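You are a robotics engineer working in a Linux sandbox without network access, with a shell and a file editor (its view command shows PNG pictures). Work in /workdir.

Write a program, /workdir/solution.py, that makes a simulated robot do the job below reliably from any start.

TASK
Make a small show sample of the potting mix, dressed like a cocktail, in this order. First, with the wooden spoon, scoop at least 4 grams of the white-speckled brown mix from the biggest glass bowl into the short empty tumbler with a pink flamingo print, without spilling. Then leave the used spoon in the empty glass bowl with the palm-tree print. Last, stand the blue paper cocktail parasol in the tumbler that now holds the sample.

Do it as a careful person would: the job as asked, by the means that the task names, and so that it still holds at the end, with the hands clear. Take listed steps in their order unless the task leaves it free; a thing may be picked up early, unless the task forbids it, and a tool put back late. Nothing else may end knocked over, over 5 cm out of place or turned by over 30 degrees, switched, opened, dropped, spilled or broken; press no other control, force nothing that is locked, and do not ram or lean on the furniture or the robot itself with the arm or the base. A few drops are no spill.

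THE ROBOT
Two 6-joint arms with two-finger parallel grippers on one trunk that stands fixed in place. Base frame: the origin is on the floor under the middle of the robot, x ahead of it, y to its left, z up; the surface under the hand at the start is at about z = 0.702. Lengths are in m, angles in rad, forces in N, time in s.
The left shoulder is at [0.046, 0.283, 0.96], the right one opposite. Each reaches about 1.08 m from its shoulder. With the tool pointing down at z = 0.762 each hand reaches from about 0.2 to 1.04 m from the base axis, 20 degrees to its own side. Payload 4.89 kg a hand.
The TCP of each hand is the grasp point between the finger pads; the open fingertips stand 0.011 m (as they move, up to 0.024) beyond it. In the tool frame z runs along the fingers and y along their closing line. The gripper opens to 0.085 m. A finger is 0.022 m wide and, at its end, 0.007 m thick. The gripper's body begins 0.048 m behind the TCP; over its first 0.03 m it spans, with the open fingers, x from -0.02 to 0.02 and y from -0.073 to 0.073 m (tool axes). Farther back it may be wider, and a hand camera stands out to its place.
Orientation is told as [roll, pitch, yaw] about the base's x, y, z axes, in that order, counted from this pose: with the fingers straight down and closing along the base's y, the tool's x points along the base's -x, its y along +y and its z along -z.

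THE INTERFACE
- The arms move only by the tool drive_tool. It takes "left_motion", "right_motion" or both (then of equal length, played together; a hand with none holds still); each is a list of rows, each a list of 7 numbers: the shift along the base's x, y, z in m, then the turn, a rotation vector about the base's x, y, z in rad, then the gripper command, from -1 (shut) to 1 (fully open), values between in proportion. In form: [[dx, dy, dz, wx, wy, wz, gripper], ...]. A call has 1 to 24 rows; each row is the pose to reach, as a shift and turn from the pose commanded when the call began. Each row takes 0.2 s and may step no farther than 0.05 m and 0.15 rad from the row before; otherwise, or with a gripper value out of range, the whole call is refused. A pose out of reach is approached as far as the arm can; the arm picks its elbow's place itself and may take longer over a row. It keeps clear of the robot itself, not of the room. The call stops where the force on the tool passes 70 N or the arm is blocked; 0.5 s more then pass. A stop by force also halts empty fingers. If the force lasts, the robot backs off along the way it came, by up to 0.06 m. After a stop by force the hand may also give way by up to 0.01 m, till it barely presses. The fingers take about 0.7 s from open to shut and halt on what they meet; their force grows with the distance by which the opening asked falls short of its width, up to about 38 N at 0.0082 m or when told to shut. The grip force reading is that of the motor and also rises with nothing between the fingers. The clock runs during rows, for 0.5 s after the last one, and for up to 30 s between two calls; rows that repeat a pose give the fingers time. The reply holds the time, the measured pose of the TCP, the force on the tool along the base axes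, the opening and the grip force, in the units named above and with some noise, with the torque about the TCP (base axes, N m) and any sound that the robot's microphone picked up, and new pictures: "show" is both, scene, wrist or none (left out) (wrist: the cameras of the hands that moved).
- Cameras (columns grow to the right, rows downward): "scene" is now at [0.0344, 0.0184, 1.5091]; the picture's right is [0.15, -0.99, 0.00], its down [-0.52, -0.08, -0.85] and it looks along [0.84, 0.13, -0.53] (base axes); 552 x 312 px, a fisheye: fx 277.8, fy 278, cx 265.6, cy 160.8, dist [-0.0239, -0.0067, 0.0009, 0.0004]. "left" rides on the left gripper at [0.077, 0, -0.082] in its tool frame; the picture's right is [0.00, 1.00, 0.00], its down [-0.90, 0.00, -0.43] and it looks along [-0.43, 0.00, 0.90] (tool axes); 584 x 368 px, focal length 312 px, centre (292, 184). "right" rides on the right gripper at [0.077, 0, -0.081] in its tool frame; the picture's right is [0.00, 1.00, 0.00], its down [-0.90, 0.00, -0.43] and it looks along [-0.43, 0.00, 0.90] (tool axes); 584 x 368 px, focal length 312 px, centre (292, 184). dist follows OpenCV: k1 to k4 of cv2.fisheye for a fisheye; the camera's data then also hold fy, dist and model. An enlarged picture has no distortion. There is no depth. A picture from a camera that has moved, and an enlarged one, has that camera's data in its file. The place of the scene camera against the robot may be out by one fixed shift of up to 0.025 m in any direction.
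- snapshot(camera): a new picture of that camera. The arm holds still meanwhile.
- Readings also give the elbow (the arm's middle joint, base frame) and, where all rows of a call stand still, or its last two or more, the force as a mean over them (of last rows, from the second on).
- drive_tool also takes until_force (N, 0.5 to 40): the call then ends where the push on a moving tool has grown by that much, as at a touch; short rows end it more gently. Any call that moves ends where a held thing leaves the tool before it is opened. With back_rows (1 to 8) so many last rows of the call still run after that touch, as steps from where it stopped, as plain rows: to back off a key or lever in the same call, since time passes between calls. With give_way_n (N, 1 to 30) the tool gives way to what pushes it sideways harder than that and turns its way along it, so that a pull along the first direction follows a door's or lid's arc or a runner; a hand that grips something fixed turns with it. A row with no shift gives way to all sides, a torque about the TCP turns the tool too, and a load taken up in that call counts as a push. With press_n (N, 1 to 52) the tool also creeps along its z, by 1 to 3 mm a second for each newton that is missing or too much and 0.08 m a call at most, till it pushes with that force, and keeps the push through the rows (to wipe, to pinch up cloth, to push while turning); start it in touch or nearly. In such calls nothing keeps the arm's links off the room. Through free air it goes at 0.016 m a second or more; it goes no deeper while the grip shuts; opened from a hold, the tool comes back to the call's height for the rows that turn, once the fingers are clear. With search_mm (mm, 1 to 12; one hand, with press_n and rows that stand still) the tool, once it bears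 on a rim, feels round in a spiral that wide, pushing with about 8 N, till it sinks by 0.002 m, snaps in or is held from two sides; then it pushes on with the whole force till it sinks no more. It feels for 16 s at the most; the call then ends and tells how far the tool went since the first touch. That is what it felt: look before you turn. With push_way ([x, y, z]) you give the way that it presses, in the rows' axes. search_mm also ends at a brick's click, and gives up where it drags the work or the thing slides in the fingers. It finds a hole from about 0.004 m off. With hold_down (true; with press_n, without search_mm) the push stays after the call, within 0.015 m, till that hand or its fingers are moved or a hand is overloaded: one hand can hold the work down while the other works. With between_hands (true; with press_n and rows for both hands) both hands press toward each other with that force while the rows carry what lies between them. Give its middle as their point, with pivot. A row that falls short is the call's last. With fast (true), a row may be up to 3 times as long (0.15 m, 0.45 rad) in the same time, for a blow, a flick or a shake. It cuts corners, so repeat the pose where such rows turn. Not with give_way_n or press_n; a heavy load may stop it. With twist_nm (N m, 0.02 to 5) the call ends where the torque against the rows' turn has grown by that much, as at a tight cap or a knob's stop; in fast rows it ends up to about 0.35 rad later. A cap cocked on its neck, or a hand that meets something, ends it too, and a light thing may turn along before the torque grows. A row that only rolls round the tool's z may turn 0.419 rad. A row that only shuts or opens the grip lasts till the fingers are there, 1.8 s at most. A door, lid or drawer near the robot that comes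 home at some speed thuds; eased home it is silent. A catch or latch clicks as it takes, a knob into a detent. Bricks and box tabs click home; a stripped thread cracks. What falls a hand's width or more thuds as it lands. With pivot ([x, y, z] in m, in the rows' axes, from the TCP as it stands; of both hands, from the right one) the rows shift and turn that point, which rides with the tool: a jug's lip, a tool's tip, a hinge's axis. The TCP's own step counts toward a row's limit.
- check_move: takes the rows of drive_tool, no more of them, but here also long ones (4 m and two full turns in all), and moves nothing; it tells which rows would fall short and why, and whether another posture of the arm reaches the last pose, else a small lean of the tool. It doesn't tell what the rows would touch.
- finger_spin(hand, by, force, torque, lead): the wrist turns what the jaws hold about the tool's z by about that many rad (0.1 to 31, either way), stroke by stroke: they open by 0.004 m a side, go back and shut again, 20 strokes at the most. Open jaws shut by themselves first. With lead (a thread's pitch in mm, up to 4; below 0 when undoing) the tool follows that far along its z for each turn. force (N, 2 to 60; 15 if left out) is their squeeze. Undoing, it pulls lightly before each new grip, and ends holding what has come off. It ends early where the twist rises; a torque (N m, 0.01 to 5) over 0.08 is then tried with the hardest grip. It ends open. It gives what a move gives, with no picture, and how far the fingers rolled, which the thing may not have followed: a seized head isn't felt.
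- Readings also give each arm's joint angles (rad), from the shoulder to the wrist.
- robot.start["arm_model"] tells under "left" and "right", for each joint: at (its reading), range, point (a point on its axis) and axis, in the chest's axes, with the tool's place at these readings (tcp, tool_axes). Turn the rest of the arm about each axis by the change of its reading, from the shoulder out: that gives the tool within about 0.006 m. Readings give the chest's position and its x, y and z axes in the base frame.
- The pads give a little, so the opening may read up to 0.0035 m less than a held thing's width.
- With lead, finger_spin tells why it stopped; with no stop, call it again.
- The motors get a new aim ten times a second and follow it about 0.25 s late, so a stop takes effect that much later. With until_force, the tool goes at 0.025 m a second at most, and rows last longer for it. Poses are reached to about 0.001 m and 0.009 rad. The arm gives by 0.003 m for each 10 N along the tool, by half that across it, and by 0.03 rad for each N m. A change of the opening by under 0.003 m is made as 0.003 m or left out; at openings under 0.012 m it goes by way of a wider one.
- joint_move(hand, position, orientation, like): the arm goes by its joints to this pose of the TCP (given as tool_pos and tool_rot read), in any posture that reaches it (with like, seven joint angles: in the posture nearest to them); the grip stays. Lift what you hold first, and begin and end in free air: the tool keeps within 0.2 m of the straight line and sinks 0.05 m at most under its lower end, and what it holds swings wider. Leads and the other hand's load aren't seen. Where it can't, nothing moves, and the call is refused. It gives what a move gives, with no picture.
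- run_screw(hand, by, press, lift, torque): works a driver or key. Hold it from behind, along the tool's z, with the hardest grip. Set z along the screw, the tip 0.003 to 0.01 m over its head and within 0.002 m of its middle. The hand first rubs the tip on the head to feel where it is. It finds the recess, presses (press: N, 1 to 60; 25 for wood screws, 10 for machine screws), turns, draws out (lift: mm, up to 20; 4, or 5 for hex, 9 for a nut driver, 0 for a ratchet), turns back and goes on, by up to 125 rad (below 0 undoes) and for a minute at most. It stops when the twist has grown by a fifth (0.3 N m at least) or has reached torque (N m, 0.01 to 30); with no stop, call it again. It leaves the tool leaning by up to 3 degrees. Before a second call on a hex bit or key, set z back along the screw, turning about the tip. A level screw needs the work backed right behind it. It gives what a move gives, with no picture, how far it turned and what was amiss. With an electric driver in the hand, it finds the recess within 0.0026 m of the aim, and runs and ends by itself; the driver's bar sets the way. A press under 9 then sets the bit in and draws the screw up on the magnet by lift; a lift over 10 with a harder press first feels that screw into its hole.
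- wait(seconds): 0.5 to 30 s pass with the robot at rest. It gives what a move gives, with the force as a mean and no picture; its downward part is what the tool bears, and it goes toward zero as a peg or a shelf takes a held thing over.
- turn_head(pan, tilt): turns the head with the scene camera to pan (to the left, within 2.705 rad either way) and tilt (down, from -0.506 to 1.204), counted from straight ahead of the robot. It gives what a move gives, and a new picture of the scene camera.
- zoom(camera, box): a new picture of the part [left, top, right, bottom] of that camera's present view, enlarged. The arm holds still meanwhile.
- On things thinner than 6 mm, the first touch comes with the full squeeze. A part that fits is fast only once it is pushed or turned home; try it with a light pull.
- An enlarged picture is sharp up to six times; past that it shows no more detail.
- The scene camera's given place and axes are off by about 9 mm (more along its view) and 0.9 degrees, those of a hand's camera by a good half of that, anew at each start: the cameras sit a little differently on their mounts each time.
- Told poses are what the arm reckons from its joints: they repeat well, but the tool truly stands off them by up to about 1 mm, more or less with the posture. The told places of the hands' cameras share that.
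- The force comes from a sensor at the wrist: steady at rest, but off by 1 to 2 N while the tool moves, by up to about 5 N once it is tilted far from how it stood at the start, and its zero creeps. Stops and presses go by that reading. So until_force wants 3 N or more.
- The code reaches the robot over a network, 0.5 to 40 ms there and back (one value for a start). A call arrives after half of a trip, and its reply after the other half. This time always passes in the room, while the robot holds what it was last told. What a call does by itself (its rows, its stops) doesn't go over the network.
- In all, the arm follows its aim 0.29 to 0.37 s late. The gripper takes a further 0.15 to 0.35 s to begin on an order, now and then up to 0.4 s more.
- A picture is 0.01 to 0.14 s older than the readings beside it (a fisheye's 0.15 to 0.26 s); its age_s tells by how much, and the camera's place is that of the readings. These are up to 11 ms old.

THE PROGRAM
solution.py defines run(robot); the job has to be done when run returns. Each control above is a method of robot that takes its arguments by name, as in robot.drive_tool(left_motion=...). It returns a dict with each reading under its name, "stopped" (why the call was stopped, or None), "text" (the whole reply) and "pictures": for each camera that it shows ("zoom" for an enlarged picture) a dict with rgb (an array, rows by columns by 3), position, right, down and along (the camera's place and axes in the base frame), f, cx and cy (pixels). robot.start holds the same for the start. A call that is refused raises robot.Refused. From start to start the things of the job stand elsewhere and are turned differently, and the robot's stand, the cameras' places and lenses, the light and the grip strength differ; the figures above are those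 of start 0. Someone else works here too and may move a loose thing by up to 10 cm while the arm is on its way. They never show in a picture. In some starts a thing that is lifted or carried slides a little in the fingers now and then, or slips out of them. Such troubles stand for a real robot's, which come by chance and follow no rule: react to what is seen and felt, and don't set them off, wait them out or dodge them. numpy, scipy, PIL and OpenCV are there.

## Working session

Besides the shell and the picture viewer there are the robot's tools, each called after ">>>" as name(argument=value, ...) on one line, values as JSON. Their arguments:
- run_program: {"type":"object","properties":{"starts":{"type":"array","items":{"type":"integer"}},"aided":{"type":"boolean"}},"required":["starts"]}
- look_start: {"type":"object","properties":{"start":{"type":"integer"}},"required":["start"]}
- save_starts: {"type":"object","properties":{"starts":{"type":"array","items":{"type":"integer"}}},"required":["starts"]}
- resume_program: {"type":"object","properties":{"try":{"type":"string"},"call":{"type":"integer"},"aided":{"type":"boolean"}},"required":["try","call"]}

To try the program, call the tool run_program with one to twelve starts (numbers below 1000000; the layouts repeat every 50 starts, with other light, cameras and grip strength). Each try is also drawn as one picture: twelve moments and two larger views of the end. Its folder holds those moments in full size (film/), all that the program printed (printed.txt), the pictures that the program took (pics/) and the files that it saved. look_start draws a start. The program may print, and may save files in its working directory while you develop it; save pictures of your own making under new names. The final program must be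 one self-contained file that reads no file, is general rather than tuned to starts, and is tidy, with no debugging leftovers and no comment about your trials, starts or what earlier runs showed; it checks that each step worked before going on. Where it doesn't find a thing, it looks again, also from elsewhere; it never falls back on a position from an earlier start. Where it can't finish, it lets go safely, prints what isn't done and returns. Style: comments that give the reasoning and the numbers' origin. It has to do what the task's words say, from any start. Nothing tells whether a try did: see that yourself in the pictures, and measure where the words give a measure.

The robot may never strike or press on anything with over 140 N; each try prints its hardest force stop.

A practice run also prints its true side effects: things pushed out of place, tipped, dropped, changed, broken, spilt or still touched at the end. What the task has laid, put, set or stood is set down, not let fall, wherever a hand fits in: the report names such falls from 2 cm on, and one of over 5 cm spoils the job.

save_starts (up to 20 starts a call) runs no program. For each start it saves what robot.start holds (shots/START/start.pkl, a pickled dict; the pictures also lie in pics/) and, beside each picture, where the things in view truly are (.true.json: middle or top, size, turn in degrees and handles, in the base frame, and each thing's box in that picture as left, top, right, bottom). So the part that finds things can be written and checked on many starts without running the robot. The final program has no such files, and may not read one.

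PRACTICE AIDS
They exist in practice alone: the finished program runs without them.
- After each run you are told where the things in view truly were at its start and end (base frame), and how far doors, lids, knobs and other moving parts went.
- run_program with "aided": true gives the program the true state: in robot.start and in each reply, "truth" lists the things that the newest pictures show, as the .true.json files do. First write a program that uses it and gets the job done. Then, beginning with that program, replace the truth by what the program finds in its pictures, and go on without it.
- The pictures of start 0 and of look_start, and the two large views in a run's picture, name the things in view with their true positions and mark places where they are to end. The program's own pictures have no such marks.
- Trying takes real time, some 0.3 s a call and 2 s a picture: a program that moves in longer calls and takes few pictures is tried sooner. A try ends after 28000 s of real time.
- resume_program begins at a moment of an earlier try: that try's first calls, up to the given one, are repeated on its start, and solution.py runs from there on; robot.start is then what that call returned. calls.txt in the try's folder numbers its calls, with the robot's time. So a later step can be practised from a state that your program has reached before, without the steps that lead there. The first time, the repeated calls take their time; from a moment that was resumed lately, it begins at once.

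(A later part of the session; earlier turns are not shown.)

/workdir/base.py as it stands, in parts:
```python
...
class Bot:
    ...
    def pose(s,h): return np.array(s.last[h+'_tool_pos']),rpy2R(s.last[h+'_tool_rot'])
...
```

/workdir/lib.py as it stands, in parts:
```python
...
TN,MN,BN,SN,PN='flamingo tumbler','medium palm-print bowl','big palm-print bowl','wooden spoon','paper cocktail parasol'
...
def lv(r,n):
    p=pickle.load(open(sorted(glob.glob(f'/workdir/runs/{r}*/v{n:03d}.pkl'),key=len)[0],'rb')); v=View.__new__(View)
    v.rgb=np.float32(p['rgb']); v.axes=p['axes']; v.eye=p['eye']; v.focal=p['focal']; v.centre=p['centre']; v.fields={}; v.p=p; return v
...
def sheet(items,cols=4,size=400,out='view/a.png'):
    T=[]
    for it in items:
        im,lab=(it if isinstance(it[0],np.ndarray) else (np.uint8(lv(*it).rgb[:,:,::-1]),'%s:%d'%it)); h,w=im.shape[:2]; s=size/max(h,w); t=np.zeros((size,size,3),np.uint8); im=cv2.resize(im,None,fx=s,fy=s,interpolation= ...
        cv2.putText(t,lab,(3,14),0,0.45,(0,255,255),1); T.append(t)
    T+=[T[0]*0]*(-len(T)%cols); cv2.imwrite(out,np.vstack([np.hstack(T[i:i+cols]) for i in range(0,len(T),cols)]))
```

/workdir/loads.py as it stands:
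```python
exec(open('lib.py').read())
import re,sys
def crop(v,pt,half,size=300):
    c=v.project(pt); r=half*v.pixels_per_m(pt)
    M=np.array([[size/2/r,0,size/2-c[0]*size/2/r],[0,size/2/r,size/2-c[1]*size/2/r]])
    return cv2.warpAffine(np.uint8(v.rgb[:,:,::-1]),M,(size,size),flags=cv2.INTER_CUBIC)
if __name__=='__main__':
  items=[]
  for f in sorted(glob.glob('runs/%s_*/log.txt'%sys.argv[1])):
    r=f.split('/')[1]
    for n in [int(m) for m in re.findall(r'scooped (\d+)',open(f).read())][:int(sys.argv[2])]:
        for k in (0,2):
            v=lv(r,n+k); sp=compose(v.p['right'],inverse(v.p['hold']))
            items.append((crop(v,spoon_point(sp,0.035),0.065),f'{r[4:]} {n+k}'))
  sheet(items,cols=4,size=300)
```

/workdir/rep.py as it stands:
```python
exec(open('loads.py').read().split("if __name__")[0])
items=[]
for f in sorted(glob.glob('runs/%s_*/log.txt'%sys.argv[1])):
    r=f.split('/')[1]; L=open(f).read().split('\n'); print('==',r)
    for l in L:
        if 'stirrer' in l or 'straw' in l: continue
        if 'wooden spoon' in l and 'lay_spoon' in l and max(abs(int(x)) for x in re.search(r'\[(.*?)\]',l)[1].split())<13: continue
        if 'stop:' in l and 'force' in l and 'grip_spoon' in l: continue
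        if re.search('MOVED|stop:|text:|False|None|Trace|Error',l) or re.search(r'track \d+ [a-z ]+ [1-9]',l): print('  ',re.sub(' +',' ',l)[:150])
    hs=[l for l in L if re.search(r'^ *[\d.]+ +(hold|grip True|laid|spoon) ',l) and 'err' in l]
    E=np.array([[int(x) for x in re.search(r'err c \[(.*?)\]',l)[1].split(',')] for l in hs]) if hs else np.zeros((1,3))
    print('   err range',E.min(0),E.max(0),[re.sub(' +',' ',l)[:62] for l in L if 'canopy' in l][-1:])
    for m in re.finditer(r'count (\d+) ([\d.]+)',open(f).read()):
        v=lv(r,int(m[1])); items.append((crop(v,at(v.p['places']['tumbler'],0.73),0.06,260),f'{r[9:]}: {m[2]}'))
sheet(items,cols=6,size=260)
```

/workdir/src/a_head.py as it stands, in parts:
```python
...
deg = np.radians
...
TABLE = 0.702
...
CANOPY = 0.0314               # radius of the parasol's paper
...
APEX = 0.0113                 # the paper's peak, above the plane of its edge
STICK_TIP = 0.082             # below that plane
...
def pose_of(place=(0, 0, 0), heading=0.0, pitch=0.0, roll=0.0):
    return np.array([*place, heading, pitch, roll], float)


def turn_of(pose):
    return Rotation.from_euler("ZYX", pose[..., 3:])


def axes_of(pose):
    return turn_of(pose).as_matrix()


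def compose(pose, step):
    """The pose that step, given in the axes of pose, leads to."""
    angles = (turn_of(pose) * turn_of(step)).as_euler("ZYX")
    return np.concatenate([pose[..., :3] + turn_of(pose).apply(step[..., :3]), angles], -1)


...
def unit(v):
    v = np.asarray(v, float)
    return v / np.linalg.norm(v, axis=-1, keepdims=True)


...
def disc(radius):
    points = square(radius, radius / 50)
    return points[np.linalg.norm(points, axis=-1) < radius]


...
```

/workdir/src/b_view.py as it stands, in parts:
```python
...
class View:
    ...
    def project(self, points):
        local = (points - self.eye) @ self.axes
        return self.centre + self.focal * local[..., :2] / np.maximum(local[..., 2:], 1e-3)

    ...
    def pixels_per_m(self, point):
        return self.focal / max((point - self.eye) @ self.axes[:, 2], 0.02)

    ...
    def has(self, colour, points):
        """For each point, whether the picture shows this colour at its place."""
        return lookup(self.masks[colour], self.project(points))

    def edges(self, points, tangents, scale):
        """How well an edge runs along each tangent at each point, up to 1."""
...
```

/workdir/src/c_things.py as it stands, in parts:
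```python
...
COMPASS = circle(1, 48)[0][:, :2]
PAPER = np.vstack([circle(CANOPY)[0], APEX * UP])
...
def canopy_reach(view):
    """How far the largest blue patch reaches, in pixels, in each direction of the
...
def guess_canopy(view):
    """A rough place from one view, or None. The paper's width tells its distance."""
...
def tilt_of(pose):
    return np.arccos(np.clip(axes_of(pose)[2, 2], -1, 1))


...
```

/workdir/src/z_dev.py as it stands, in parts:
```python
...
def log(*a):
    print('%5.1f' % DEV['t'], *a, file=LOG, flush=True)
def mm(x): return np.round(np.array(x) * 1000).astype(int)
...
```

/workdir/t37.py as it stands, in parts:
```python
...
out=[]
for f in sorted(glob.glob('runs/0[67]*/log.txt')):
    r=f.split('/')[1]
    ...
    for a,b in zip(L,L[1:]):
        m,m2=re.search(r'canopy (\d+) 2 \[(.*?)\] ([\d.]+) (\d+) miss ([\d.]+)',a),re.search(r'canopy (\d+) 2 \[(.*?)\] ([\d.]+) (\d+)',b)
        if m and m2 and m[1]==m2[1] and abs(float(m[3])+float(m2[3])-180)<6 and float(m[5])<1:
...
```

```bash
cd /workdir && python3 rep.py 077 | grep -v 'None q\|force .*lay_spoon\|force stand_parasol>set_parasol\|thud' | cut -c1-130
```

```text
== 077_start250
    44.0 * MOVED medium palm-print bowl [ 16 -12 0] tilt 0 fill_tumbler>take_spoon_to_work>carry_spoon>grip_spoon>close_in
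    44.0 * MOVED medium palm-print bowl [ 5 -4 0] tilt 0 fill_tumbler>take_spoon_to_work>carry_spoon>grip_spoon>close_in>spoon_lie
    44.0 * MOVED medium palm-print bowl [ 22 -17 0] tilt 0 fill_tumbler>take_spoon_to_work>carry_spoon>grip_spoon>close_in
    45.1 * MOVED medium palm-print bowl [ 14 -10 0] tilt 0 fill_tumbler>take_spoon_to_work>carry_spoon>grip_spoon>close_in
    45.1 track 12 empty bowl 71 q 0.37 [2 0]
    45.1 still 12 False
    46.2 grip False [-250 18] 0.0 [0 0] -0.0 0.0277
   212.8 * MOVED wooden spoon [ -9 1 -63] tilt 64 leave_spoon>carry_spoon>lay_spoon
   err range [-7 -1 -6] [8 3 2] ['259.5 canopy 65 2 [360 -38 789] 12.4 14 miss 0.3 [2 2 1]']
== 077_start255
   232.7 stop: stopped in row 7 (left hand): the held t stand_parasol>set_parasol>close_in
   256.4 stop: stopped in row 2 (left hand): the force stand_parasol>take_parasol
   267.6 parasol taken False 0.02 
   280.2 stop: stopped in row 3 (left hand): the force stand_parasol>take_parasol>close_in
   280.2 parasol taken False 0.0204 
   284.2 * MOVED potted tradescantia [ 2 -2 0] tilt 0 stand_parasol>find_parasol>measure_parasol
   294.3 stop: stopped in row 3 (left hand): the force stand_parasol>take_parasol>close_in
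   294.3 parasol taken False 0.02 
   298.5 * MOVED potted tradescantia [ 1 -1 0] tilt 0 stand_parasol>find_parasol>measure_parasol
   305.1 * MOVED potted tradescantia [ 3 -6 0] tilt 0 stand_parasol>take_parasol>close_in
   306.1 * MOVED potted tradescantia [ 0 -3 0] tilt 0 stand_parasol>take_parasol>close_in
   306.1 stop: stopped in row 1 (left hand): the force stand_parasol>take_parasol>close_in
   306.1 parasol taken False 0.02 
   322.4 stop: stopped in row 1 (left hand): the force stand_parasol>take_parasol>close_in
   323.5 parasol taken False 0.02 
   334.7 * MOVED potted tradescantia [ 3 -5 1] tilt 0 stand_parasol>take_parasol>close_in
   335.4 * MOVED potted tradescantia [ 0 -1 -1] tilt 0 stand_parasol>take_parasol>close_in
   335.4 stop: stopped in row 1 (left hand): the force stand_parasol>take_parasol>close_in
   335.4 parasol taken False 0.0204 
   360.7 easiest 1 None
   360.7 parasol set -150.0 False
   376.6 * MOVED paper cocktail parasol [-2 -5 -8] tilt 70 stand_parasol>lay_parasol
   417.2 stop: stopped in row 14 (left hand): the held stand_parasol>set_parasol>close_in
   err range [ -2  -1 -10] [7 1 1] ['470.6 canopy 108 2 [385 -50 789] 7.5 11 miss 0.4 [0 0 3]']
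== 077_start256
   err range [-3 -1 -6] [0 1 2] ['245.9 canopy 60 2 [462 71 790] 168.6 10 miss 0.2 [-3 -1 63]']
== 077_start257
   err range [-3 -2 -5] [5 1 1] ['244.2 canopy 60 2 [357 -62 788] 167.7 16 miss 0.3 [-3 -4 63]']
== 077_start258
   240.1 track 61 tumbler 4 q 0.47 [3 0]
   err range [-5 -3 -6] [2 1 2] ['240.1 canopy 60 2 [357 -98 791] 168.6 14 miss 0.2 [-2 3 65]']
== 077_start259
    57.9 stop: stopped in row 5 (right hand): the held fill_tumbler>take_spoon_to_work>carry_spoon
    80.4 track 20 tumbler 4 q 0.56 [ 3 -2]
   275.0 stop: stopped in row 11 (left hand): the held stand_parasol>set_parasol>close_in
   309.3 stop: stopped in row 7 (left hand): the held t stand_parasol>take_parasol
   335.8 easiest 1 None
   335.8 parasol set -150.0 False
   351.6 * MOVED paper cocktail parasol [ 1 -6 -8] tilt 70 stand_parasol>lay_parasol
   err range [-3 -2 -6] [2 5 2] ['397.8 canopy 99 2 [373 6 792] 8.5 10 miss 0.2 [ 2 -3 0]']
== 077_start260
    56.9 * MOVED wooden spoon [-4 0 0] tilt 1 fill_tumbler>take_spoon_to_work>carry_spoon>grip_spoon
    59.5 stop: stopped in row 4 (right hand): the held fill_tumbler>take_spoon_to_work>carry_spoon
    83.1 track 20 tumbler 5 q 0.71 [-2 -1]
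   102.4 * MOVED wooden spoon [-4 0 0] tilt 12 fill_tumbler>take_spoon_to_work>carry_spoon>grip_spoon
   273.7 track 59 tumbler 6 q 0.69 [-4 -1]
   387.2 track 87 tumbler 6 q 0.66 [-4 -1]
   395.8 * MOVED paper cocktail parasol [ 6 0 -1] tilt 14 stand_parasol>set_parasol
   err range [-6 -5 -3] [8 5 7] ['401.6 canopy 91 2 [378 0 789] 168.3 14 miss 0.3 [ 0 0 62]']
== 077_start261
   err range [-5 -1 -5] [5 0 2] ['331.8 canopy 77 2 [256 17 792] 171.0 12 miss 0.2 [-3 2 64]']
== 077_start262
   err range [-4 -1 -6] [6 2 3] ['322.7 canopy 77 2 [406 15 788] 168.7 15 miss 0.2 [ 0 2 62]']
== 077_start263
   err range [-1  0 -7] [7 2 1] ['243.1 canopy 60 2 [258 -43 790] 11.3 13 miss 0.3 [1 3 1]']
== 077_start264
   325.2 stop: stopped in row 9 (left hand): the held t stand_parasol>set_parasol>close_in
   359.5 easiest 1 None
   359.5 parasol set -150.0 False
   372.0 * MOVED paper cocktail parasol [ 5 -1 -8] tilt 70 stand_parasol>lay_parasol
   err range [-3 -2 -6] [5 0 2] ['415.0 canopy 97 2 [378 -93 791] 170.8 13 miss 0.2 [ 2 1 64]']
== 077_start265
   err range [-3 -2 -7] [2 2 1] ['239.4 canopy 60 2 [344 -82 789] 10.9 12 miss 0.4 [2 0 3]']
```

View /workdir/view/a.png

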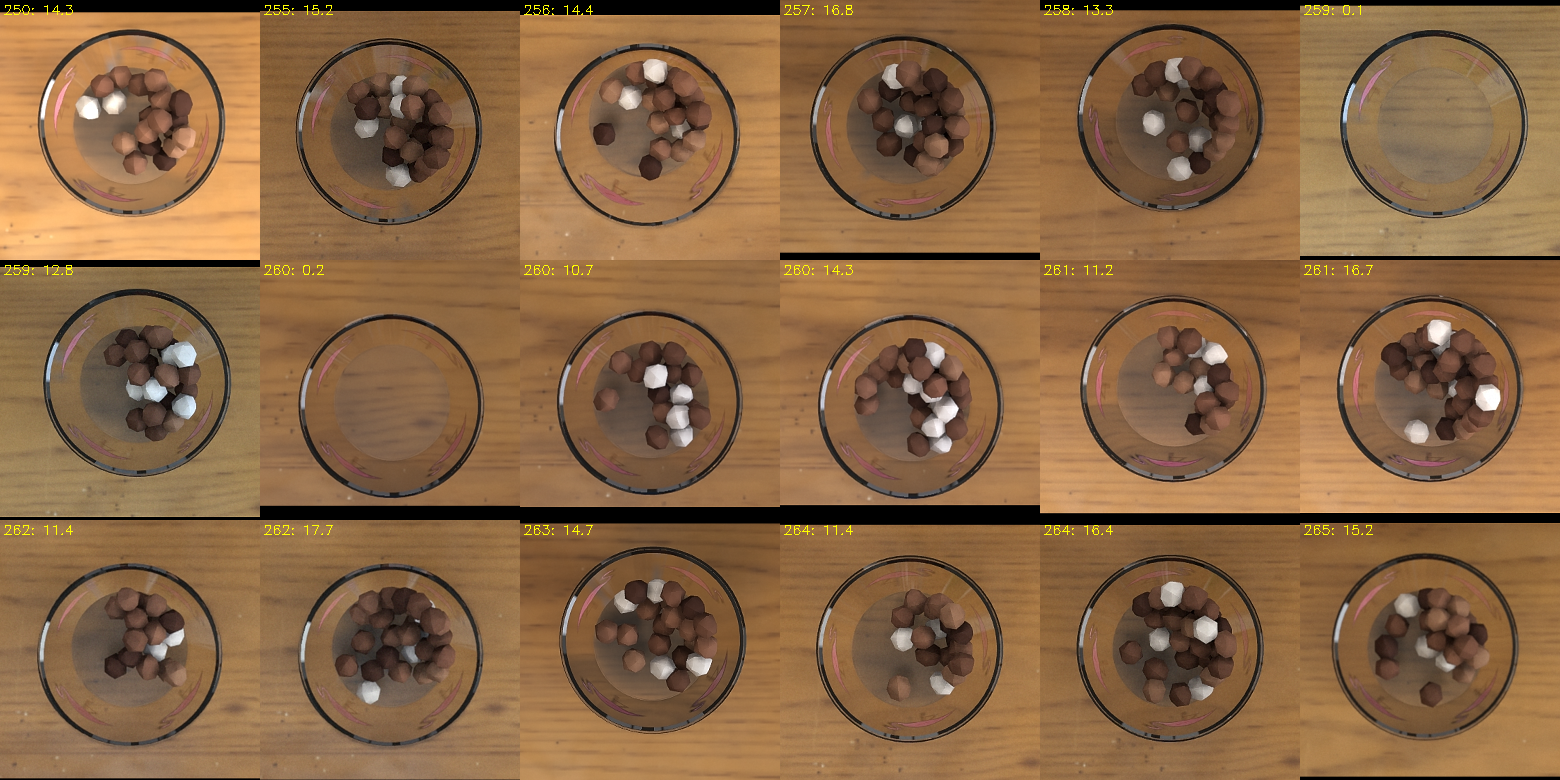

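```bash
cd /workdir && cat > t40.py <<'EOF'
import glob,re,sys
for run in sys.argv[1:]:
  out=[]
  for f in sorted(glob.glob('runs/%s_*/log.txt'%run)):
    L=[re.sub(' +',' ',l) for l in open(f).read().split('\n')]
    i=next((k for k,l in enumerate(L) if 'easiest 1' in l and 'None' not in l),None)
    if i is None: continue
    s=''
    for l in L[i:]:
        if 'parasol taken True' in l: s+=l.split('True')[1]
        if 'the held' in l: s+=' LOST@'+re.search(r'row (\d+)',l)[1]+('t' if 'take_p' in l else 's'); break
        if 'parasol set' in l: s+=' set '+l.split('.0 ')[-1]; break
    out.append(f.split('/')[1][9:]+':'+s+(' (spoon slip)' if any('the held' in l and 'right' in l for l in L) else ''))
  print(run,*out,sep='\n  ')
EOF
python3 t40.py 072 073 076 077
```

```text
072
  151: LOST@10t
  153: 0.0032 [ 0 -3 0] set [-2 -1 -1] (spoon slip)
  157: 0.0035 [-3 0 0] set [ 4 -1 -3] (spoon slip)
  159: 0.0032 [-3 0 0] set [ 0 -1 -1]
  162: 0.0032 [ 1 -2 -1] set [ 8 3 -6]
  164: 0.003 [-1 0 -1] set [-1 -1 -1]
  166: 0.0037 [-4 0 0] set [ 4 -2 -2]
  170: 0.003 [ 1 -4 1] set [ 1 -1 -2]
  173: 0.0033 [ 0 3 -2] set [ 0 0 -1]
  176: 0.0032 [ 1 0 -2] set [ 0 0 -1]
  177: 0.0032 [ 0 -4 -1] set [ 2 0 -2]
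073
  169: 0.0032 [-1 2 0] set [ 3 0 -3]
  205: 0.0031 [ 0 2 -1] LOST@11s
  207: 0.0031 [ 0 -1 -1] set [-2 -2 -1]
  211: 0.0032 [1 1 0] set [ 0 -1 -1] (spoon slip)
  214: 0.0032 [-3 1 -1] set [ 0 0 -1]
  217: 0.0036 [0 1 0] set [ 2 0 -2] (spoon slip)
  222: 0.0032 [-1 1 -5] set [ 6 7 -7]
  224: 0.0036 [ 0 -2 0] LOST@2s
  226: 0.0032 [-1 -2 -1] set [ 4 -5 -2]
  228: LOST@8t
076
  151: 0.0032 [ 0 -3 -1] set [ 3 0 -2] (spoon slip)
  200: 0.0033 [ 0 4 -2] set [ 2 0 -2]
  205: 0.0031 [0 0 0] set [-1 -1 -1] (spoon slip)
  208: 0.0032 [-4 0 -1] set [ 1 1 -3]
  21: 0.0032 [ 0 2 -4] LOST@11s
  224: 0.0031 [ 0 3 -1] set [ 2 -1 -2]
  25: 0.0036 [-3 0 0] set [ 3 -1 -3]
  250: LOST@16t (spoon slip)
  251: LOST@16t
  252: 0.0031 [0 2 0] set [-1 0 -1]
  253: 0.0031 [-1 2 -4] LOST@2s
  254: 0.0036 [-3 -1 -1] set [ 5 2 -3]
077
  250: 0.0032 [0 2 0] set [ 2 0 -3]
  255: 0.0032 [ 0 1 -3] LOST@7s
  256: 0.0032 [ 0 4 -1] set [ 2 -1 -2]
  257: 0.0032 [0 3 0] set [ 4 2 -3]
  258: 0.0032 [0 3 0] set [ 3 0 -3]
  259: 0.0031 [ 0 -2 -1] LOST@11s (spoon slip)
  260: 0.0032 [0 2 0] set [ 7 -1 -2] (spoon slip)
  261: 0.0031 [ 0 2 -1] set [ 0 -1 -1]
  262: 0.0032 [0 3 0] set [ 2 1 -3]
  263: 0.0032 [ 0 -4 -1] set [ 2 -1 -2]
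  264: 0.0031 [-1 2 -1] LOST@9s
  265: 0.0033 [ 0 2 -1] set [ 1 0 -2]
```

```bash
cd /workdir && awk '$1>230 && $1<362' runs/077_start255/log.txt | tr -s ' ' | cut -c1-100 | grep -v 'stirrer\|straw\|canopy [0-9]* [134]\|MOVED' | head -60; cat > t35.py <<'EOF'
exec(open('loads.py').read().split("if __name__")[0])
r='077_start255'
L=open(f'runs/{r}/log.txt').read().split('the held')[1]
n=int(re.search(r'canopy (\d+)',L)[1]); print(n)
sheet([(r,n-1),(r,n+1),(r,n+7),(r,n+8)],cols=2,size=500)
EOF
python3 t35.py
```

```text
230.3 parasol taken True 0.0032 [ 0 1 -3]
230.3 easiest 1 35 0.0 [-0. -6.1 3.5]
232.7 stop: stopped in row 7 (left hand): the held t stand_parasol>set_parasol>close_in
232.7 text: heard: thud stand_parasol>set_parasol>close_in
237.4 canopy 58 2 [904 99 724] 64.1 70 miss inf [ 7 12 -2]
237.4 canopy 58 2 [904 99 723] 117.2 70 miss inf [ 8 -13 66]
240.3 canopy 59 2 [897 101 735] 70.3 70 miss 0.6 [ 4 1 -1]
240.3 canopy 59 2 [904 96 724] 110.0 70 miss 2.5 [-8 4 70]
240.3 canopy 59 2 [900 98 730] 70.6 70 miss 0.2 [-2 -2 -3]
240.3 canopy 59 2 [901 98 729] 109.7 70 miss 0.2 [-2 2 67]
240.3 easiest 7 -38 -80.0 [-26.3 -29.4 -3.5]
252.5 canopy 62 2 [897 100 732] 70.2 70 miss 0.2 [1 0 0]
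256.4 stop: stopped in row 2 (left hand): the force stand_parasol>take_parasol
267.6 parasol taken False 0.02 
272.6 canopy 65 2 [912 101 715] 48.6 70 miss 0.4 [35 1 5]
272.6 canopy 65 2 [913 100 715] 132.4 70 miss 0.6 [36 -1 59]
272.6 easiest 7 -38 80.0 [-43.4 -32.7 -14. ]
280.2 stop: stopped in row 3 (left hand): the force stand_parasol>take_parasol>close_in
280.2 parasol taken False 0.0204 
285.8 canopy 68 2 [912 100 716] 48.4 70 miss 0.5 [-34 0 4]
285.8 canopy 68 2 [912 100 716] 132.6 70 miss 0.8 [-35 1 60]
285.8 easiest 7 -38 80.0 [-44.1 -32.9 -13.4]
294.3 stop: stopped in row 3 (left hand): the force stand_parasol>take_parasol>close_in
294.3 parasol taken False 0.02 
300.1 canopy 71 2 [912 100 715] 47.8 70 miss 0.4 [35 0 5]
300.1 canopy 71 2 [913 100 715] 132.9 70 miss 0.6 [36 0 59]
300.1 easiest 7 -38 80.0 [-46.2 -34.1 -26.8]
306.1 stop: stopped in row 1 (left hand): the force stand_parasol>take_parasol>close_in
306.1 parasol taken False 0.02 
311.3 canopy 74 2 [911 101 716] 52.1 70 miss inf [32 2 3]
311.3 canopy 74 2 [912 100 715] 132.9 70 miss 0.6 [36 -2 59]
311.3 easiest 7 -25 80.0 [-41.2 -33. -2.3]
322.4 stop: stopped in row 1 (left hand): the force stand_parasol>take_parasol>close_in
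323.5 parasol taken False 0.02 
329.1 canopy 78 2 [912 101 715] 52.1 70 miss inf [33 2 3]
329.1 canopy 78 2 [913 101 715] 133.0 70 miss 0.6 [36 -2 59]
329.1 easiest 7 -38 80.0 [-47.6 -34.4 -28.3]
335.4 stop: stopped in row 1 (left hand): the force stand_parasol>take_parasol>close_in
335.4 parasol taken False 0.0204 
340.6 canopy 81 2 [902 98 728] 70.4 70 miss 0.3 [-4 -1 -3]
340.6 canopy 81 2 [902 98 728] 109.0 70 miss 0.4 [-4 1 68]
340.6 easiest 7 -51 -70.0 [-29.1 0.4 -4.9]
360.7 parasol taken True 0.004 [ 0 0 -3]
360.7 easiest 1 None
360.7 parasol set -150.0 False
360.7 easiest 1 -51 -70.0 [90. 5. 0.]
58
```

View /workdir/view/a.png

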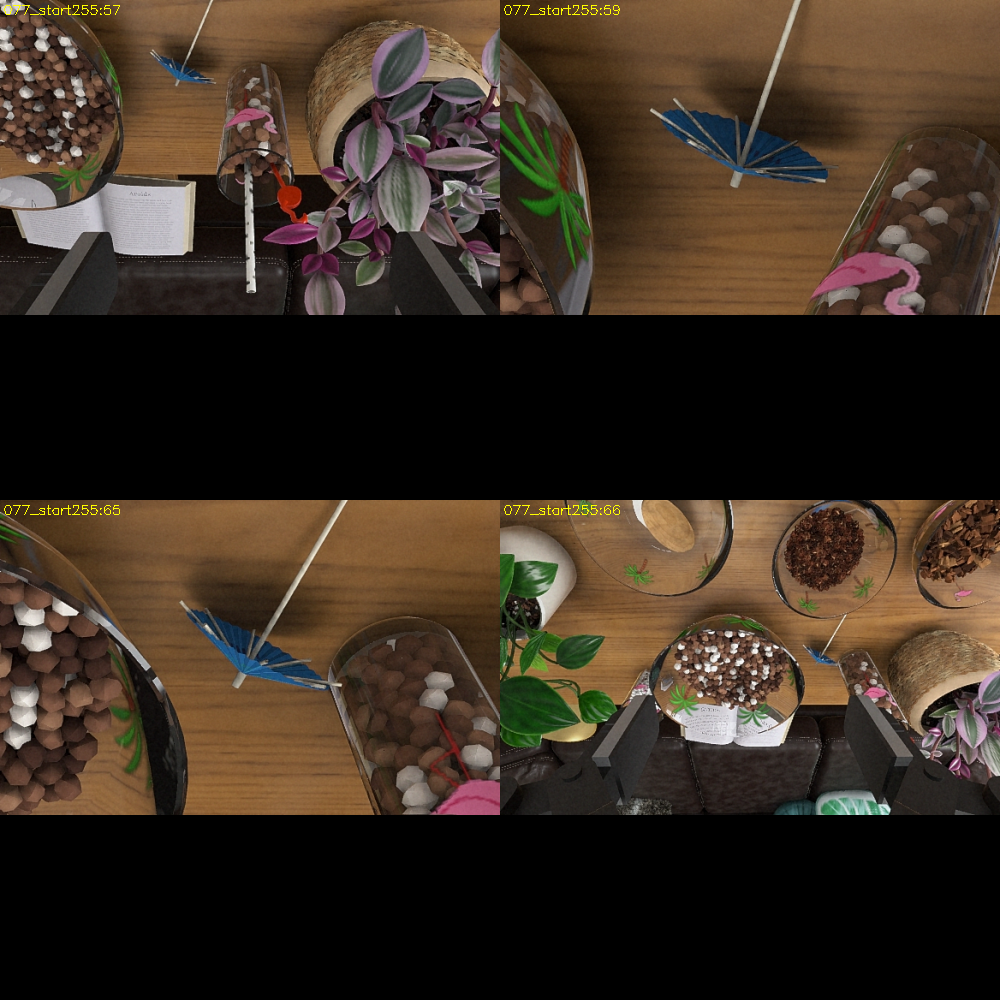

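```bash
cd /workdir && cat > t41.py <<'EOF'
exec(open('loads.py').read().split("if __name__")[0])
from multiprocessing import Pool
def fit1(views, reaches, pose):
    free = np.eye(6)[[0, 1, 2, 4, 5]]
    def misfit(x):
        guess = compose(pose, x @ free)
        paper = guess[:3] + turn_of(guess).apply(PAPER)
        return np.concatenate([((view.project(paper) @ COMPASS.T).max(0) - reach) / view.pixels_per_m(pose[:3]) for view, reach in zip(views, reaches)])
    rough = least_squares(misfit, np.zeros(len(free)))
    fit = least_squares(misfit, rough.x, loss="cauchy", f_scale=0.0003)
    p=compose(pose, fit.x @ free); middle, axes = p[:3], axes_of(p)
    stick = middle - np.linspace(0.03, 0.075, 20)[:, None] * axes[:, 2]
    paper = middle + disc(0.8 * CANOPY) @ axes.T
    low_end = middle[2] + min(APEX * axes[2, 2], -STICK_TIP * axes[2, 2])
    dots=[unit(v.eye-middle)@axes[:,2] for v in views]
    return p,[fit.cost,np.median(abs(fit.fun)),np.minimum(abs(fit.fun),0.002).mean(),sum(v.edges(stick, axes[:, 2], 0.004).mean() for v in views),sum(2*d*(v.has('bluish',paper).mean()-0.84) for d,v in zip(dots,views)),low_end-TABLE,max(map(abs,dots))]
def job(a):
    r,n=a
    vs=[lv(r,n-1),lv(r,n)]
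    if not all('measure_parasol' in v.p['stack'] for v in vs): return
    reaches=[canopy_reach(v) for v in vs]; place=guess_canopy(vs[0])
    if place is None or any(x is None for x in reaches): return
    t=vs[1].p['truth'].get(PN)
    return r,n,t,[fit1(vs,reaches,pose_of(place,*deg(l))) for l in itertools.product(range(0,360,90),(30,70,110,150))]
items=[]
for f in sorted(glob.glob('runs/0[67]*/log.txt')):
    r=f.split('/')[1]
    if int(r[:3])<66: continue
    L=[re.sub(' +',' ',l).strip() for l in open(f).read().split('\n')]; seen=set()
    for a,b in zip(L,L[1:]):
        m,m2=re.search(r'canopy (\d+) 2 \[(.*?)\] ([\d.]+) (\d+) miss',a),re.search(r'canopy (\d+) 2 ',b)
        if m and m2 and m[1]==m2[1]:
            key=(int(m[4])//10,tuple(int(x)//30 for x in m[2].split()))
            if key in seen: continue
            seen.add(key); items.append((r,int(m[1])))
with Pool(2) as P: res=[x for x in P.map(job,items) if x]
pickle.dump(res,open('t41.pkl','wb')); print(len(res))
EOF
time OMP_NUM_THREADS=1 OPENBLAS_NUM_THREADS=1 python3 t41.py
cat > t42.py <<'EOF'
exec(open('loads.py').read().split("if __name__")[0])
res=pickle.load(open('t41.pkl','rb'))
def err(p,t): return np.linalg.norm((np.array(t['centre'])-p[:3])@axes_of(p)+[0,0,0.0312])
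for k,ws,wr in itertools.product((2000,4000,8000),(1,2),(10,20)):
    E=[];bad=[];rej=0
    for r,n,t,fits in res:
        F=np.array([f for p,f in fits]); sc=-k*F[:,2]+ws*F[:,3]+F[:,4]-wr*abs(F[:,5]); i=np.argmax(sc)
        if F[i,1]>0.001 or F[i,6]<0.2: rej+=1; continue
        e=err(fits[i][0],t); E.append(e)
        if e>0.009: bad.append('%s:%d/%d/%d'%(r[1:3]+r[9:],t['tilt'],np.degrees(tilt_of(fits[i][0])),e*1000))
    print(k,ws,wr,'rej',rej,mm(np.percentile(E,[50,90,99])),*bad)
EOF
python3 t42.py
```

```text
246
2000 1 10 rej 7 [3.  5.  6.9] 6918:70/48/14 7511:148/150/11
2000 1 20 rej 6 [3.  5.1 9.6] 69106:70/131/64 6918:70/48/14 7511:148/150/11
2000 2 10 rej 7 [3.  5.  6.9] 6918:70/48/14 7511:148/29/72
2000 2 20 rej 7 [3.  5.  6.9] 6918:70/48/14 7511:148/29/72
4000 1 10 rej 7 [3.  5.  6.9] 6918:70/109/64 7511:148/150/11
4000 1 20 rej 7 [3.  5.  6.9] 6918:70/109/64 7511:148/150/11
4000 2 10 rej 7 [3.  5.  6.9] 6918:70/48/14 7511:148/29/72
4000 2 20 rej 7 [3.  5.  6.9] 6918:70/48/14 7511:148/29/72
8000 1 10 rej 6 [3.  5.1 9.6] 6918:70/109/64 7511:148/150/11 77255:70/48/35
8000 1 20 rej 7 [3.  5.  6.9] 6918:70/109/64 7511:148/150/11
8000 2 10 rej 7 [3.  5.  6.9] 6918:70/109/64 7511:148/29/72
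8000 2 20 rej 7 [3.  5.  6.9] 6918:70/109/64 7511:148/29/72
real	0m50.205s
user	1m35.910s
sys	0m1.345s
```

```bash
cd /workdir && ls && wc -l src/*.py && cat mk.sh && cat src/c_things.py
```

```text
base.py
ed.py
ex1.py
ex10.py
ex10h.py
ex11.py
ex12.py
ex13.py
ex14.py
ex2.py
ex3.py
ex4.py
ex5.py
ex6.py
ex7.py
ex8.py
ex8h.py
ex9.py
exp_drop.py
exp_drop2.py
exp_drop3.py
exp_drop4.py
exp_fin.py
exp_h.py
exp_knob.py
exp_knob2.py
exp_lie.py
exp_nat.py
exp_nat2.py
exp_par.py
exp_par2.py
exp_rec.py
final_v1.py
final_v2.py
fl.py
kin.py
lib.py
loads.py
mk.sh
mont.py
pics
rep.py
runs
shots
sm.py
solution.py
src
src_bak1
src_bak10
src_bak2
src_bak3
src_bak4
src_bak5
src_bak6
src_bak7
src_bak8
src_bak9
start0
t.py
t10.py
t11.py
t12.py
t13.py
t14.py
t15.py
t16.py
t17.py
t18.py
t19.py
t2.py
t20.py
t21.py
t22.py
t23.py
t24.py
t25.py
t26.py
t27.py
t28.py
t29.py
t3.py
t30.pkl
t30.py
t31.py
t32.py
t33.py
t34.py
t35.py
t36.py
t37.pkl
t37.py
t38.pkl
t38.py
t39.py
t4.py
t40.py
t41.pkl
t41.py
t42.py
t5.py
t6.py
t7.py
t8.py
t9.py
tab.py
tail_survey.txt
view
  152 src/a_head.py
  166 src/b_view.py
  290 src/c_things.py
  269 src/d_robot.py
  604 src/e_job.py
   80 src/z_dev.py
 1561 total
#!/bin/sh
# ./mk.sh  -> dev build ; ./mk.sh final -> final build
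if [ "$1" = final ]; then cat src/[a-y]_*.py > solution.py; else cat src/*_*.py > solution.py; fi
python3 -c "import ast;ast.parse(open('solution.py').read())" && wc -l solution.py
# ---------------------------------------------------------------- glassware

def fit_rim(view, glass, place):
    """Refine the middle of a rim. Gives it, and how much of the rim shows."""
    points, tangents = circle(glass.radius)
    best = at(place, glass.rim)
    for scale in (0.005, 0.0025):
        best, quality = climb(lambda g: view.edges(g[:, None] + points, tangents, scale).mean(1),
                              best, [scale / 2, scale / 2, 0])
    return best, quality


def find_rims(view, glass, place, half, count=4):
    """Rims of this size near a place, as (middle, quality), the best first."""
    peaks = scan(view, at(place, glass.rim), half, [circle(glass.radius, 120)], count)
    return sorted((fit_rim(view, glass, p) for p, _ in peaks), key=lambda fit: -fit[1])


def print_share(view, glass, middle, colour):
    """The share of the glass's wall that shows this colour."""
    wall = [at(middle, FLOOR + k * (glass.rim - FLOOR))
            + circle(glass.floor + np.sqrt(k) * (glass.radius - glass.floor), 120)[0]
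            for k in np.linspace(0.2, 0.9, 20)]
    return view.has(colour, np.array(wall)).mean()


def is_described(view, glass, middle):
    """Whether the glass at this place is the one that the task describes."""
    if glass is BIG:
        mix = at(middle, MIX) + disc(0.07)
        return view.has("brown", mix).mean() > 0.25 and view.has("white", mix).mean() > 0.03
    # The table shows through an empty one, half way up even if its floor glares.
    # Over 0.4 of that looks plain, against about 0.15 in one full of grains.
    inside = at(middle, FLOOR + 0.04) + disc(glass.floor)
    empty = view.has("wood", inside).mean() > 0.25 and view.has("plain", inside).mean() > 0.3
    # A print takes up 0.04 of the wall or more, and a third of that where glare pales it.
    return empty and print_share(view, glass, middle, "green" if glass is EMPTY else "pink") > 0.005


def count_grains(view, middle):
    """A count of the grains in the tumbler, seen from above, that errs low:
    hidden grains are missed, and white ones, which look like glints, left out."""
    share = view.has("brown", at(middle, FLOOR + GRAIN) + disc(TUMBLER.floor)).mean()
    return share * (2 * TUMBLER.floor / GRAIN) ** 2


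# ---------------------------------------------------------------- spoon

# The spoon's pose is that of its tip, on the handle's middle line. Its x axis
# points out of the tip, and the head's hollow faces along its z axis.

# Its postures at rest, as the height of the head's middle and the pitch. At a bowl
# it leans in with its handle on the rim, or is propped up with its neck on the rim.
FLAT = (TABLE + HANDLE, 0.0)
POSTURES = {BIG: [(MIX + 0.008, deg(22)), (BIG.rim + 0.025, deg(-30))],
            EMPTY: [(FLOOR + 0.022, deg(29)), (EMPTY.rim + 0.022, deg(-22))]}


def spoon_point(pose, back=SPOON_LENGTH / 2):
    """The point of the handle's middle line this far behind the tip."""
    return pose[:3] - back * axes_of(pose)[:, 0]


def spoon_outline(poses, eye, length=SPOON_LENGTH):
    """Silhouette points and tangents for many poses, seen from eye."""
    axes = axes_of(poses).transpose(0, 2, 1)
    tip, along = poses[:, None, :3], axes[:, :1]
    a, b = SPOON_HEAD
    angles = np.linspace(-2.8, 2.8, 40)  # the neck takes the rest of the oval
    c, s = np.cos(angles), np.sin(angles)
    points = [tip + np.stack([a * (c - 1), b * s, 0 * c + 0.005], -1) @ axes]
    tangents = [unit(np.stack([-a * s, b * c, 0 * c], -1)) @ axes]
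    back = np.arange(0.09, length - 0.008, 0.01)[:, None]
    middle = tip - back * along
    # The handle widens from 0.011 at the neck to 0.013 at its end.
    side = unit(np.cross(along, middle - eye)) * (0.0049 + 0.0054 * back)
    for sign in (1, -1):
        points.append(middle + sign * side)
        tangents.append(np.broadcast_to(along, middle.shape))
    return np.concatenate(points, 1), np.concatenate(tangents, 1)


def spoon_rim(pose):
    """Points round the spoon as seen from above."""
    return spoon_outline(pose[None], pose[:3] + UP)[0][0]


def spoon_match(views, poses, scale):
    return np.mean([v.edges(*spoon_outline(poses, v.eye), scale).mean(1) for v in views], 0)


def fit_spoon(views, pose):
    """Refine the pose of a resting spoon; gives it and the fit's quality. Its
    height and pitch stay as they are unless there are two views to tell them."""
    to_tip = pose_of((SPOON_LENGTH / 2, 0, 0))
    best = compose(pose, -to_tip)
    free = len(views) > 1

    def score(middles, scale):
        sunk = TABLE - middles[:, 2] + SPOON_LENGTH / 2 * abs(np.sin(middles[:, 4]))
        return spoon_match(views, compose(middles, to_tip), scale) - 20 * np.maximum(sunk, 0)

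    for scale in (0.005, 0.002):
        steps = scale * np.array([0.5, 0.5, 0.5 * free, 4, 4 * free, 0])
        best, quality = climb(lambda g: score(g, scale), best, steps)
    pose = compose(best, to_tip)
    # Other things can have such an outline, but not its colour as well.
    line = spoon_point(pose, np.linspace(0.01, SPOON_LENGTH)[:, None])
    return pose, quality * min(1, min(view.has("wood", line).mean() for view in views) / 0.6)


def measure_spoon(views, pose):
    """As fit_spoon, from a view from above and another. Seen aslant on the table,
    its shadow can pass for it, so if it may be lying flat the first view decides."""
    pose, quality = fit_spoon(views, pose)
    tip, end = (views[0].on_plane(views[0].project(spoon_point(pose, back)), TABLE + HANDLE)
                for back in (0, SPOON_LENGTH))
    flat, _ = fit_spoon(views[:1], pose_of(tip, np.arctan2(tip[1] - end[1], tip[0] - end[0])))
    return flat if spoon_match(views, flat[None], 0.002)[0] > 0.7 * quality else pose, quality


def posture_of(pose):
    return spoon_point(pose, SPOON_HEAD[0])[2], pose[4]


def find_spoons(view, place, half, posture):
    """Spoons in this posture near a place, as (pose, quality), the best first.
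    The head and neck are looked for first."""
    height, pitch = posture
    to_tip = pose_of((SPOON_HEAD[0], 0, 0))
    poses = compose(np.array([pose_of(heading=h, pitch=pitch) for h in deg(np.arange(0, 360, 7.5))]), to_tip)
    middle = at(place, height)
    shapes = []
    for points, tangents in zip(*spoon_outline(poses, view.eye - middle, NECK)):
        flat, ahead = (view.on_plane(view.project(middle + p), height) - middle
                       for p in (points, points + 1e-3 * tangents))
        shapes.append((flat, unit(ahead - flat)))
    fits = [fit_spoon([view], poses[k] + pose_of(spot)) for spot, k in scan(view, middle, half, shapes, 5)]
    return sorted(fits, key=lambda fit: -fit[1])


def spoon_hold(back, lean, depth):
    """The hand's pose in the spoon's axes: it grips this far behind the tip,
    leans toward the handle's end, and has the handle depth beyond its TCP."""
    back, lean, depth = np.broadcast_arrays(back, lean, depth)
    return np.stack([-back - depth * np.sin(lean), 0 * back, depth * np.cos(lean),
                     0 * back, -lean, 0 * back], -1)


def fit_hold(view, hand, hold):
    """Refine the hand's hold on the spoon; gives it and the fit's quality. The
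    spoon may have slid or pivoted between the pads. Its depth can't be told
    from the camera's own error, so a shift across it is let be."""
    lean = -hold[4]
    back, depth = -hold[0] - hold[2] * np.tan(lean), hold[2] / np.cos(lean)
    across = pose_of(unit(np.cross(axes_of(compose(hand, inverse(hold)))[:, 0], hand[:3] - view.eye)))

    def score(g, scale):
        poses = compose(hand, inverse(spoon_hold(g[:, 0], g[:, 1], depth)))
        # Seen from behind, a slide looks much like a pivot, so a change has to earn
        # its keep: least for a slide backward, which is the way that the mix pushes.
        slide, pivot = g[:, 0] - back, abs(g[:, 1] - lean)
        doubt = np.maximum(9 * slide, -3 * slide) + 0.3 * np.minimum(pivot, 0.15) + 0.02 * (g[:, 2] / 0.004) ** 2
        return spoon_match([view], poses + g[:, 2:] * across, scale) - doubt

    guesses = np.array(list(itertools.product(back + np.arange(-0.024, 0.013, 0.003),
                                              lean + deg(np.arange(-9, 48, 1.5)),
                                              np.arange(-0.004, 0.005, 0.002))))
    best = guesses[np.argmax(score(guesses, 0.003))]
    best, quality = climb(lambda g: score(g, 0.002), best, [0.001, 0.01, 0.001])
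    return spoon_hold(best[0], best[1], depth), quality


# ---------------------------------------------------------------- parasol

# The parasol's pose is that of the middle of its paper's edge; its z axis runs
# up the stick.

COMPASS = circle(1, 48)[0][:, :2]
PAPER = np.vstack([circle(CANOPY)[0], APEX * UP])
# With its middle at this height it just clears the bowls, and doesn't fall far if it slips.
CARRY = BIG.rim + 0.06


def canopy_reach(view):
    """How far the largest blue patch reaches, in pixels, in each direction of the
    compass; or None. A patch that runs out of the picture doesn't count, since
    its size is unknown."""
    blue = np.uint8(view.masks["blue"])
    # From below, the ribs cut the paper into sectors, which are joined again.
    joint = np.ones((max(5, int(np.sqrt(blue.sum()) / 7)) | 1,) * 2)
    patches, _ = cv2.findContours(cv2.morphologyEx(blue, cv2.MORPH_CLOSE, joint),
                                  cv2.RETR_EXTERNAL, cv2.CHAIN_APPROX_SIMPLE)
    corner = np.array(blue.shape[::-1]) - 1
    edge = max((p for p in patches if np.all((p > 0) & (p < corner))), key=cv2.contourArea, default=None)
    if edge is None or cv2.contourArea(edge) < 40:
        return None
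    # However blurred, the true edge lies half way between the tones on its two sides.
    patch = cv2.fillConvexPoly(0 * blue, cv2.convexHull(edge), 1)
    near, around = (cv2.dilate(patch, np.ones((size, size))) > 0 for size in (5, 13))
    tone = blur(view.rgb[..., 2] - view.rgb[..., 0], 0.7)
    half = (np.median(tone[patch * blue > 0]) + np.median(tone[around & ~near])) / 2
    pixels = np.argwhere(near & (tone > max(half, 5)))[:, ::-1] + 0.5
    return (pixels @ COMPASS.T).max(0) if len(pixels) else None


def guess_canopy(view):
    """A rough place from one view, or None. The paper's width tells its distance."""
    reach = canopy_reach(view)
    if reach is None:
        return None
    pixel, width = 2 * reach @ COMPASS / len(COMPASS), (reach + np.roll(reach, len(COMPASS) // 2)).max()
    place = view.eye + view.rays(pixel) * 2 * CANOPY * view.focal / width
    return place if place[2] > TABLE + 0.02 else view.on_plane(pixel, TABLE + 0.02)


def fit_canopy(views, poses):
    """Refine guesses of the parasol's pose. Gives the best, and the usual miss of
    the paper's outline, which is endless where too little paper shows. One view
    can't tell which way it leans, so that is only fitted to two or more."""
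    reaches = [canopy_reach(view) for view in views]
    if any(reach is None for reach in reaches):
        return poses[0], np.inf
    free = np.eye(6)[[0, 1, 2, 4, 5] if len(views) > 1 else [0, 1, 2]]

    def refine(pose):
        def misfit(x):
            guess = compose(pose, x @ free)
            paper = guess[:3] + turn_of(guess).apply(PAPER)
            return np.concatenate([((view.project(paper) @ COMPASS.T).max(0) - reach) / view.pixels_per_m(pose[:3])
                                   for view, reach in zip(views, reaches)])

        rough = least_squares(misfit, np.zeros(len(free)))
        # Where fingers hide the paper's edge, the outline's miss counts for little.
        fit = least_squares(misfit, rough.x, loss="cauchy", f_scale=0.0003)
        return fit.cost, compose(pose, fit.x @ free), float(np.median(np.abs(fit.fun)))

    _, pose, miss = min(map(refine, poses), key=lambda fit: fit[0])
    # Edge-on, the paper's thin ends don't show, and it seems farther off than it is.
    facing = max(abs(unit(view.eye - pose[:3]) @ axes_of(pose)[:, 2]) for view in views)
    return pose, miss if facing > 0.2 else np.inf


def measure_canopy(views, place):
    """As fit_canopy, for a parasol that may stand, lie or be upside down."""
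    leans = itertools.product(range(0, 360, 90), (30, 75, 110))
    fit = fit_canopy(views, [pose_of(place, *deg(lean)) for lean in leans])

    def likeness(fit):
        """The paper's outline is much the same either way up. But from the side the stick
        shows; the top is all paper, while the ribs leave 0.7 of the underside; and one
        end of it rests on the table, or not far above."""
        middle, axes = fit[0][:3], axes_of(fit[0])
        stick = middle - np.linspace(0.03, 0.075, 20)[:, None] * axes[:, 2]
        paper = middle + disc(0.8 * CANOPY) @ axes.T
        low_end = middle[2] + min(APEX * axes[2, 2], -STICK_TIP * axes[2, 2])
        return sum(view.edges(stick, axes[:, 2], 0.004).mean()
                   + 2 * unit(view.eye - middle) @ axes[:, 2] * (view.has("bluish", paper).mean() - 0.84)
                   for view in views) - 10 * abs(low_end - TABLE)

    return max(fit, fit_canopy(views, [compose(fit[0], pose_of(roll=np.pi))]), key=likeness)


def tilt_of(pose):
    return np.arccos(np.clip(axes_of(pose)[2, 2], -1, 1))


def carrying(hand, hold):
    """The hand's pose, moved up or down to carry the parasol in it."""
    middle = compose(compose(hand, inverse(hold)), pose_of(-MIDDLE * UP))
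    return raised(hand, CARRY - middle[2])


def parasol_hold(height, lean, depth=0.0, aside=0.0):
    """The hand's pose in the parasol's axes: its fingers lean this far from the stick,
    meet it at this height with their middle so far aside, and go depth beyond it."""
    return compose(pose_of(height * UP, pitch=lean), pose_of((aside, 0, FINGERTIP - depth)))


def drawing_out(pose):
    """The standing parasol's way out of its glass, whose rim is no higher than the
    paper's peak. From a tall one it leans over as it comes, so that it stays low."""
    x, y, _ = axes_of(pose)[:, 2]
    pivot = pose[:3] + 0.008 * UP
    more = max(0, min(deg(72), np.arccos(np.clip((CARRY - pivot[2]) / 0.065, 0, 1))) - tilt_of(pose))
    way = []
    for drawn, share in ((0.035, 0), (0.065, 0.5), (0.097, 1)):
        turn = Rotation.from_rotvec(share * more * unit([-y, x + 1e-9, 0])) * turn_of(pose)
        way.append(np.r_[pivot + turn.apply(drawn * UP), turn.as_euler("ZYX")])
    return way
```

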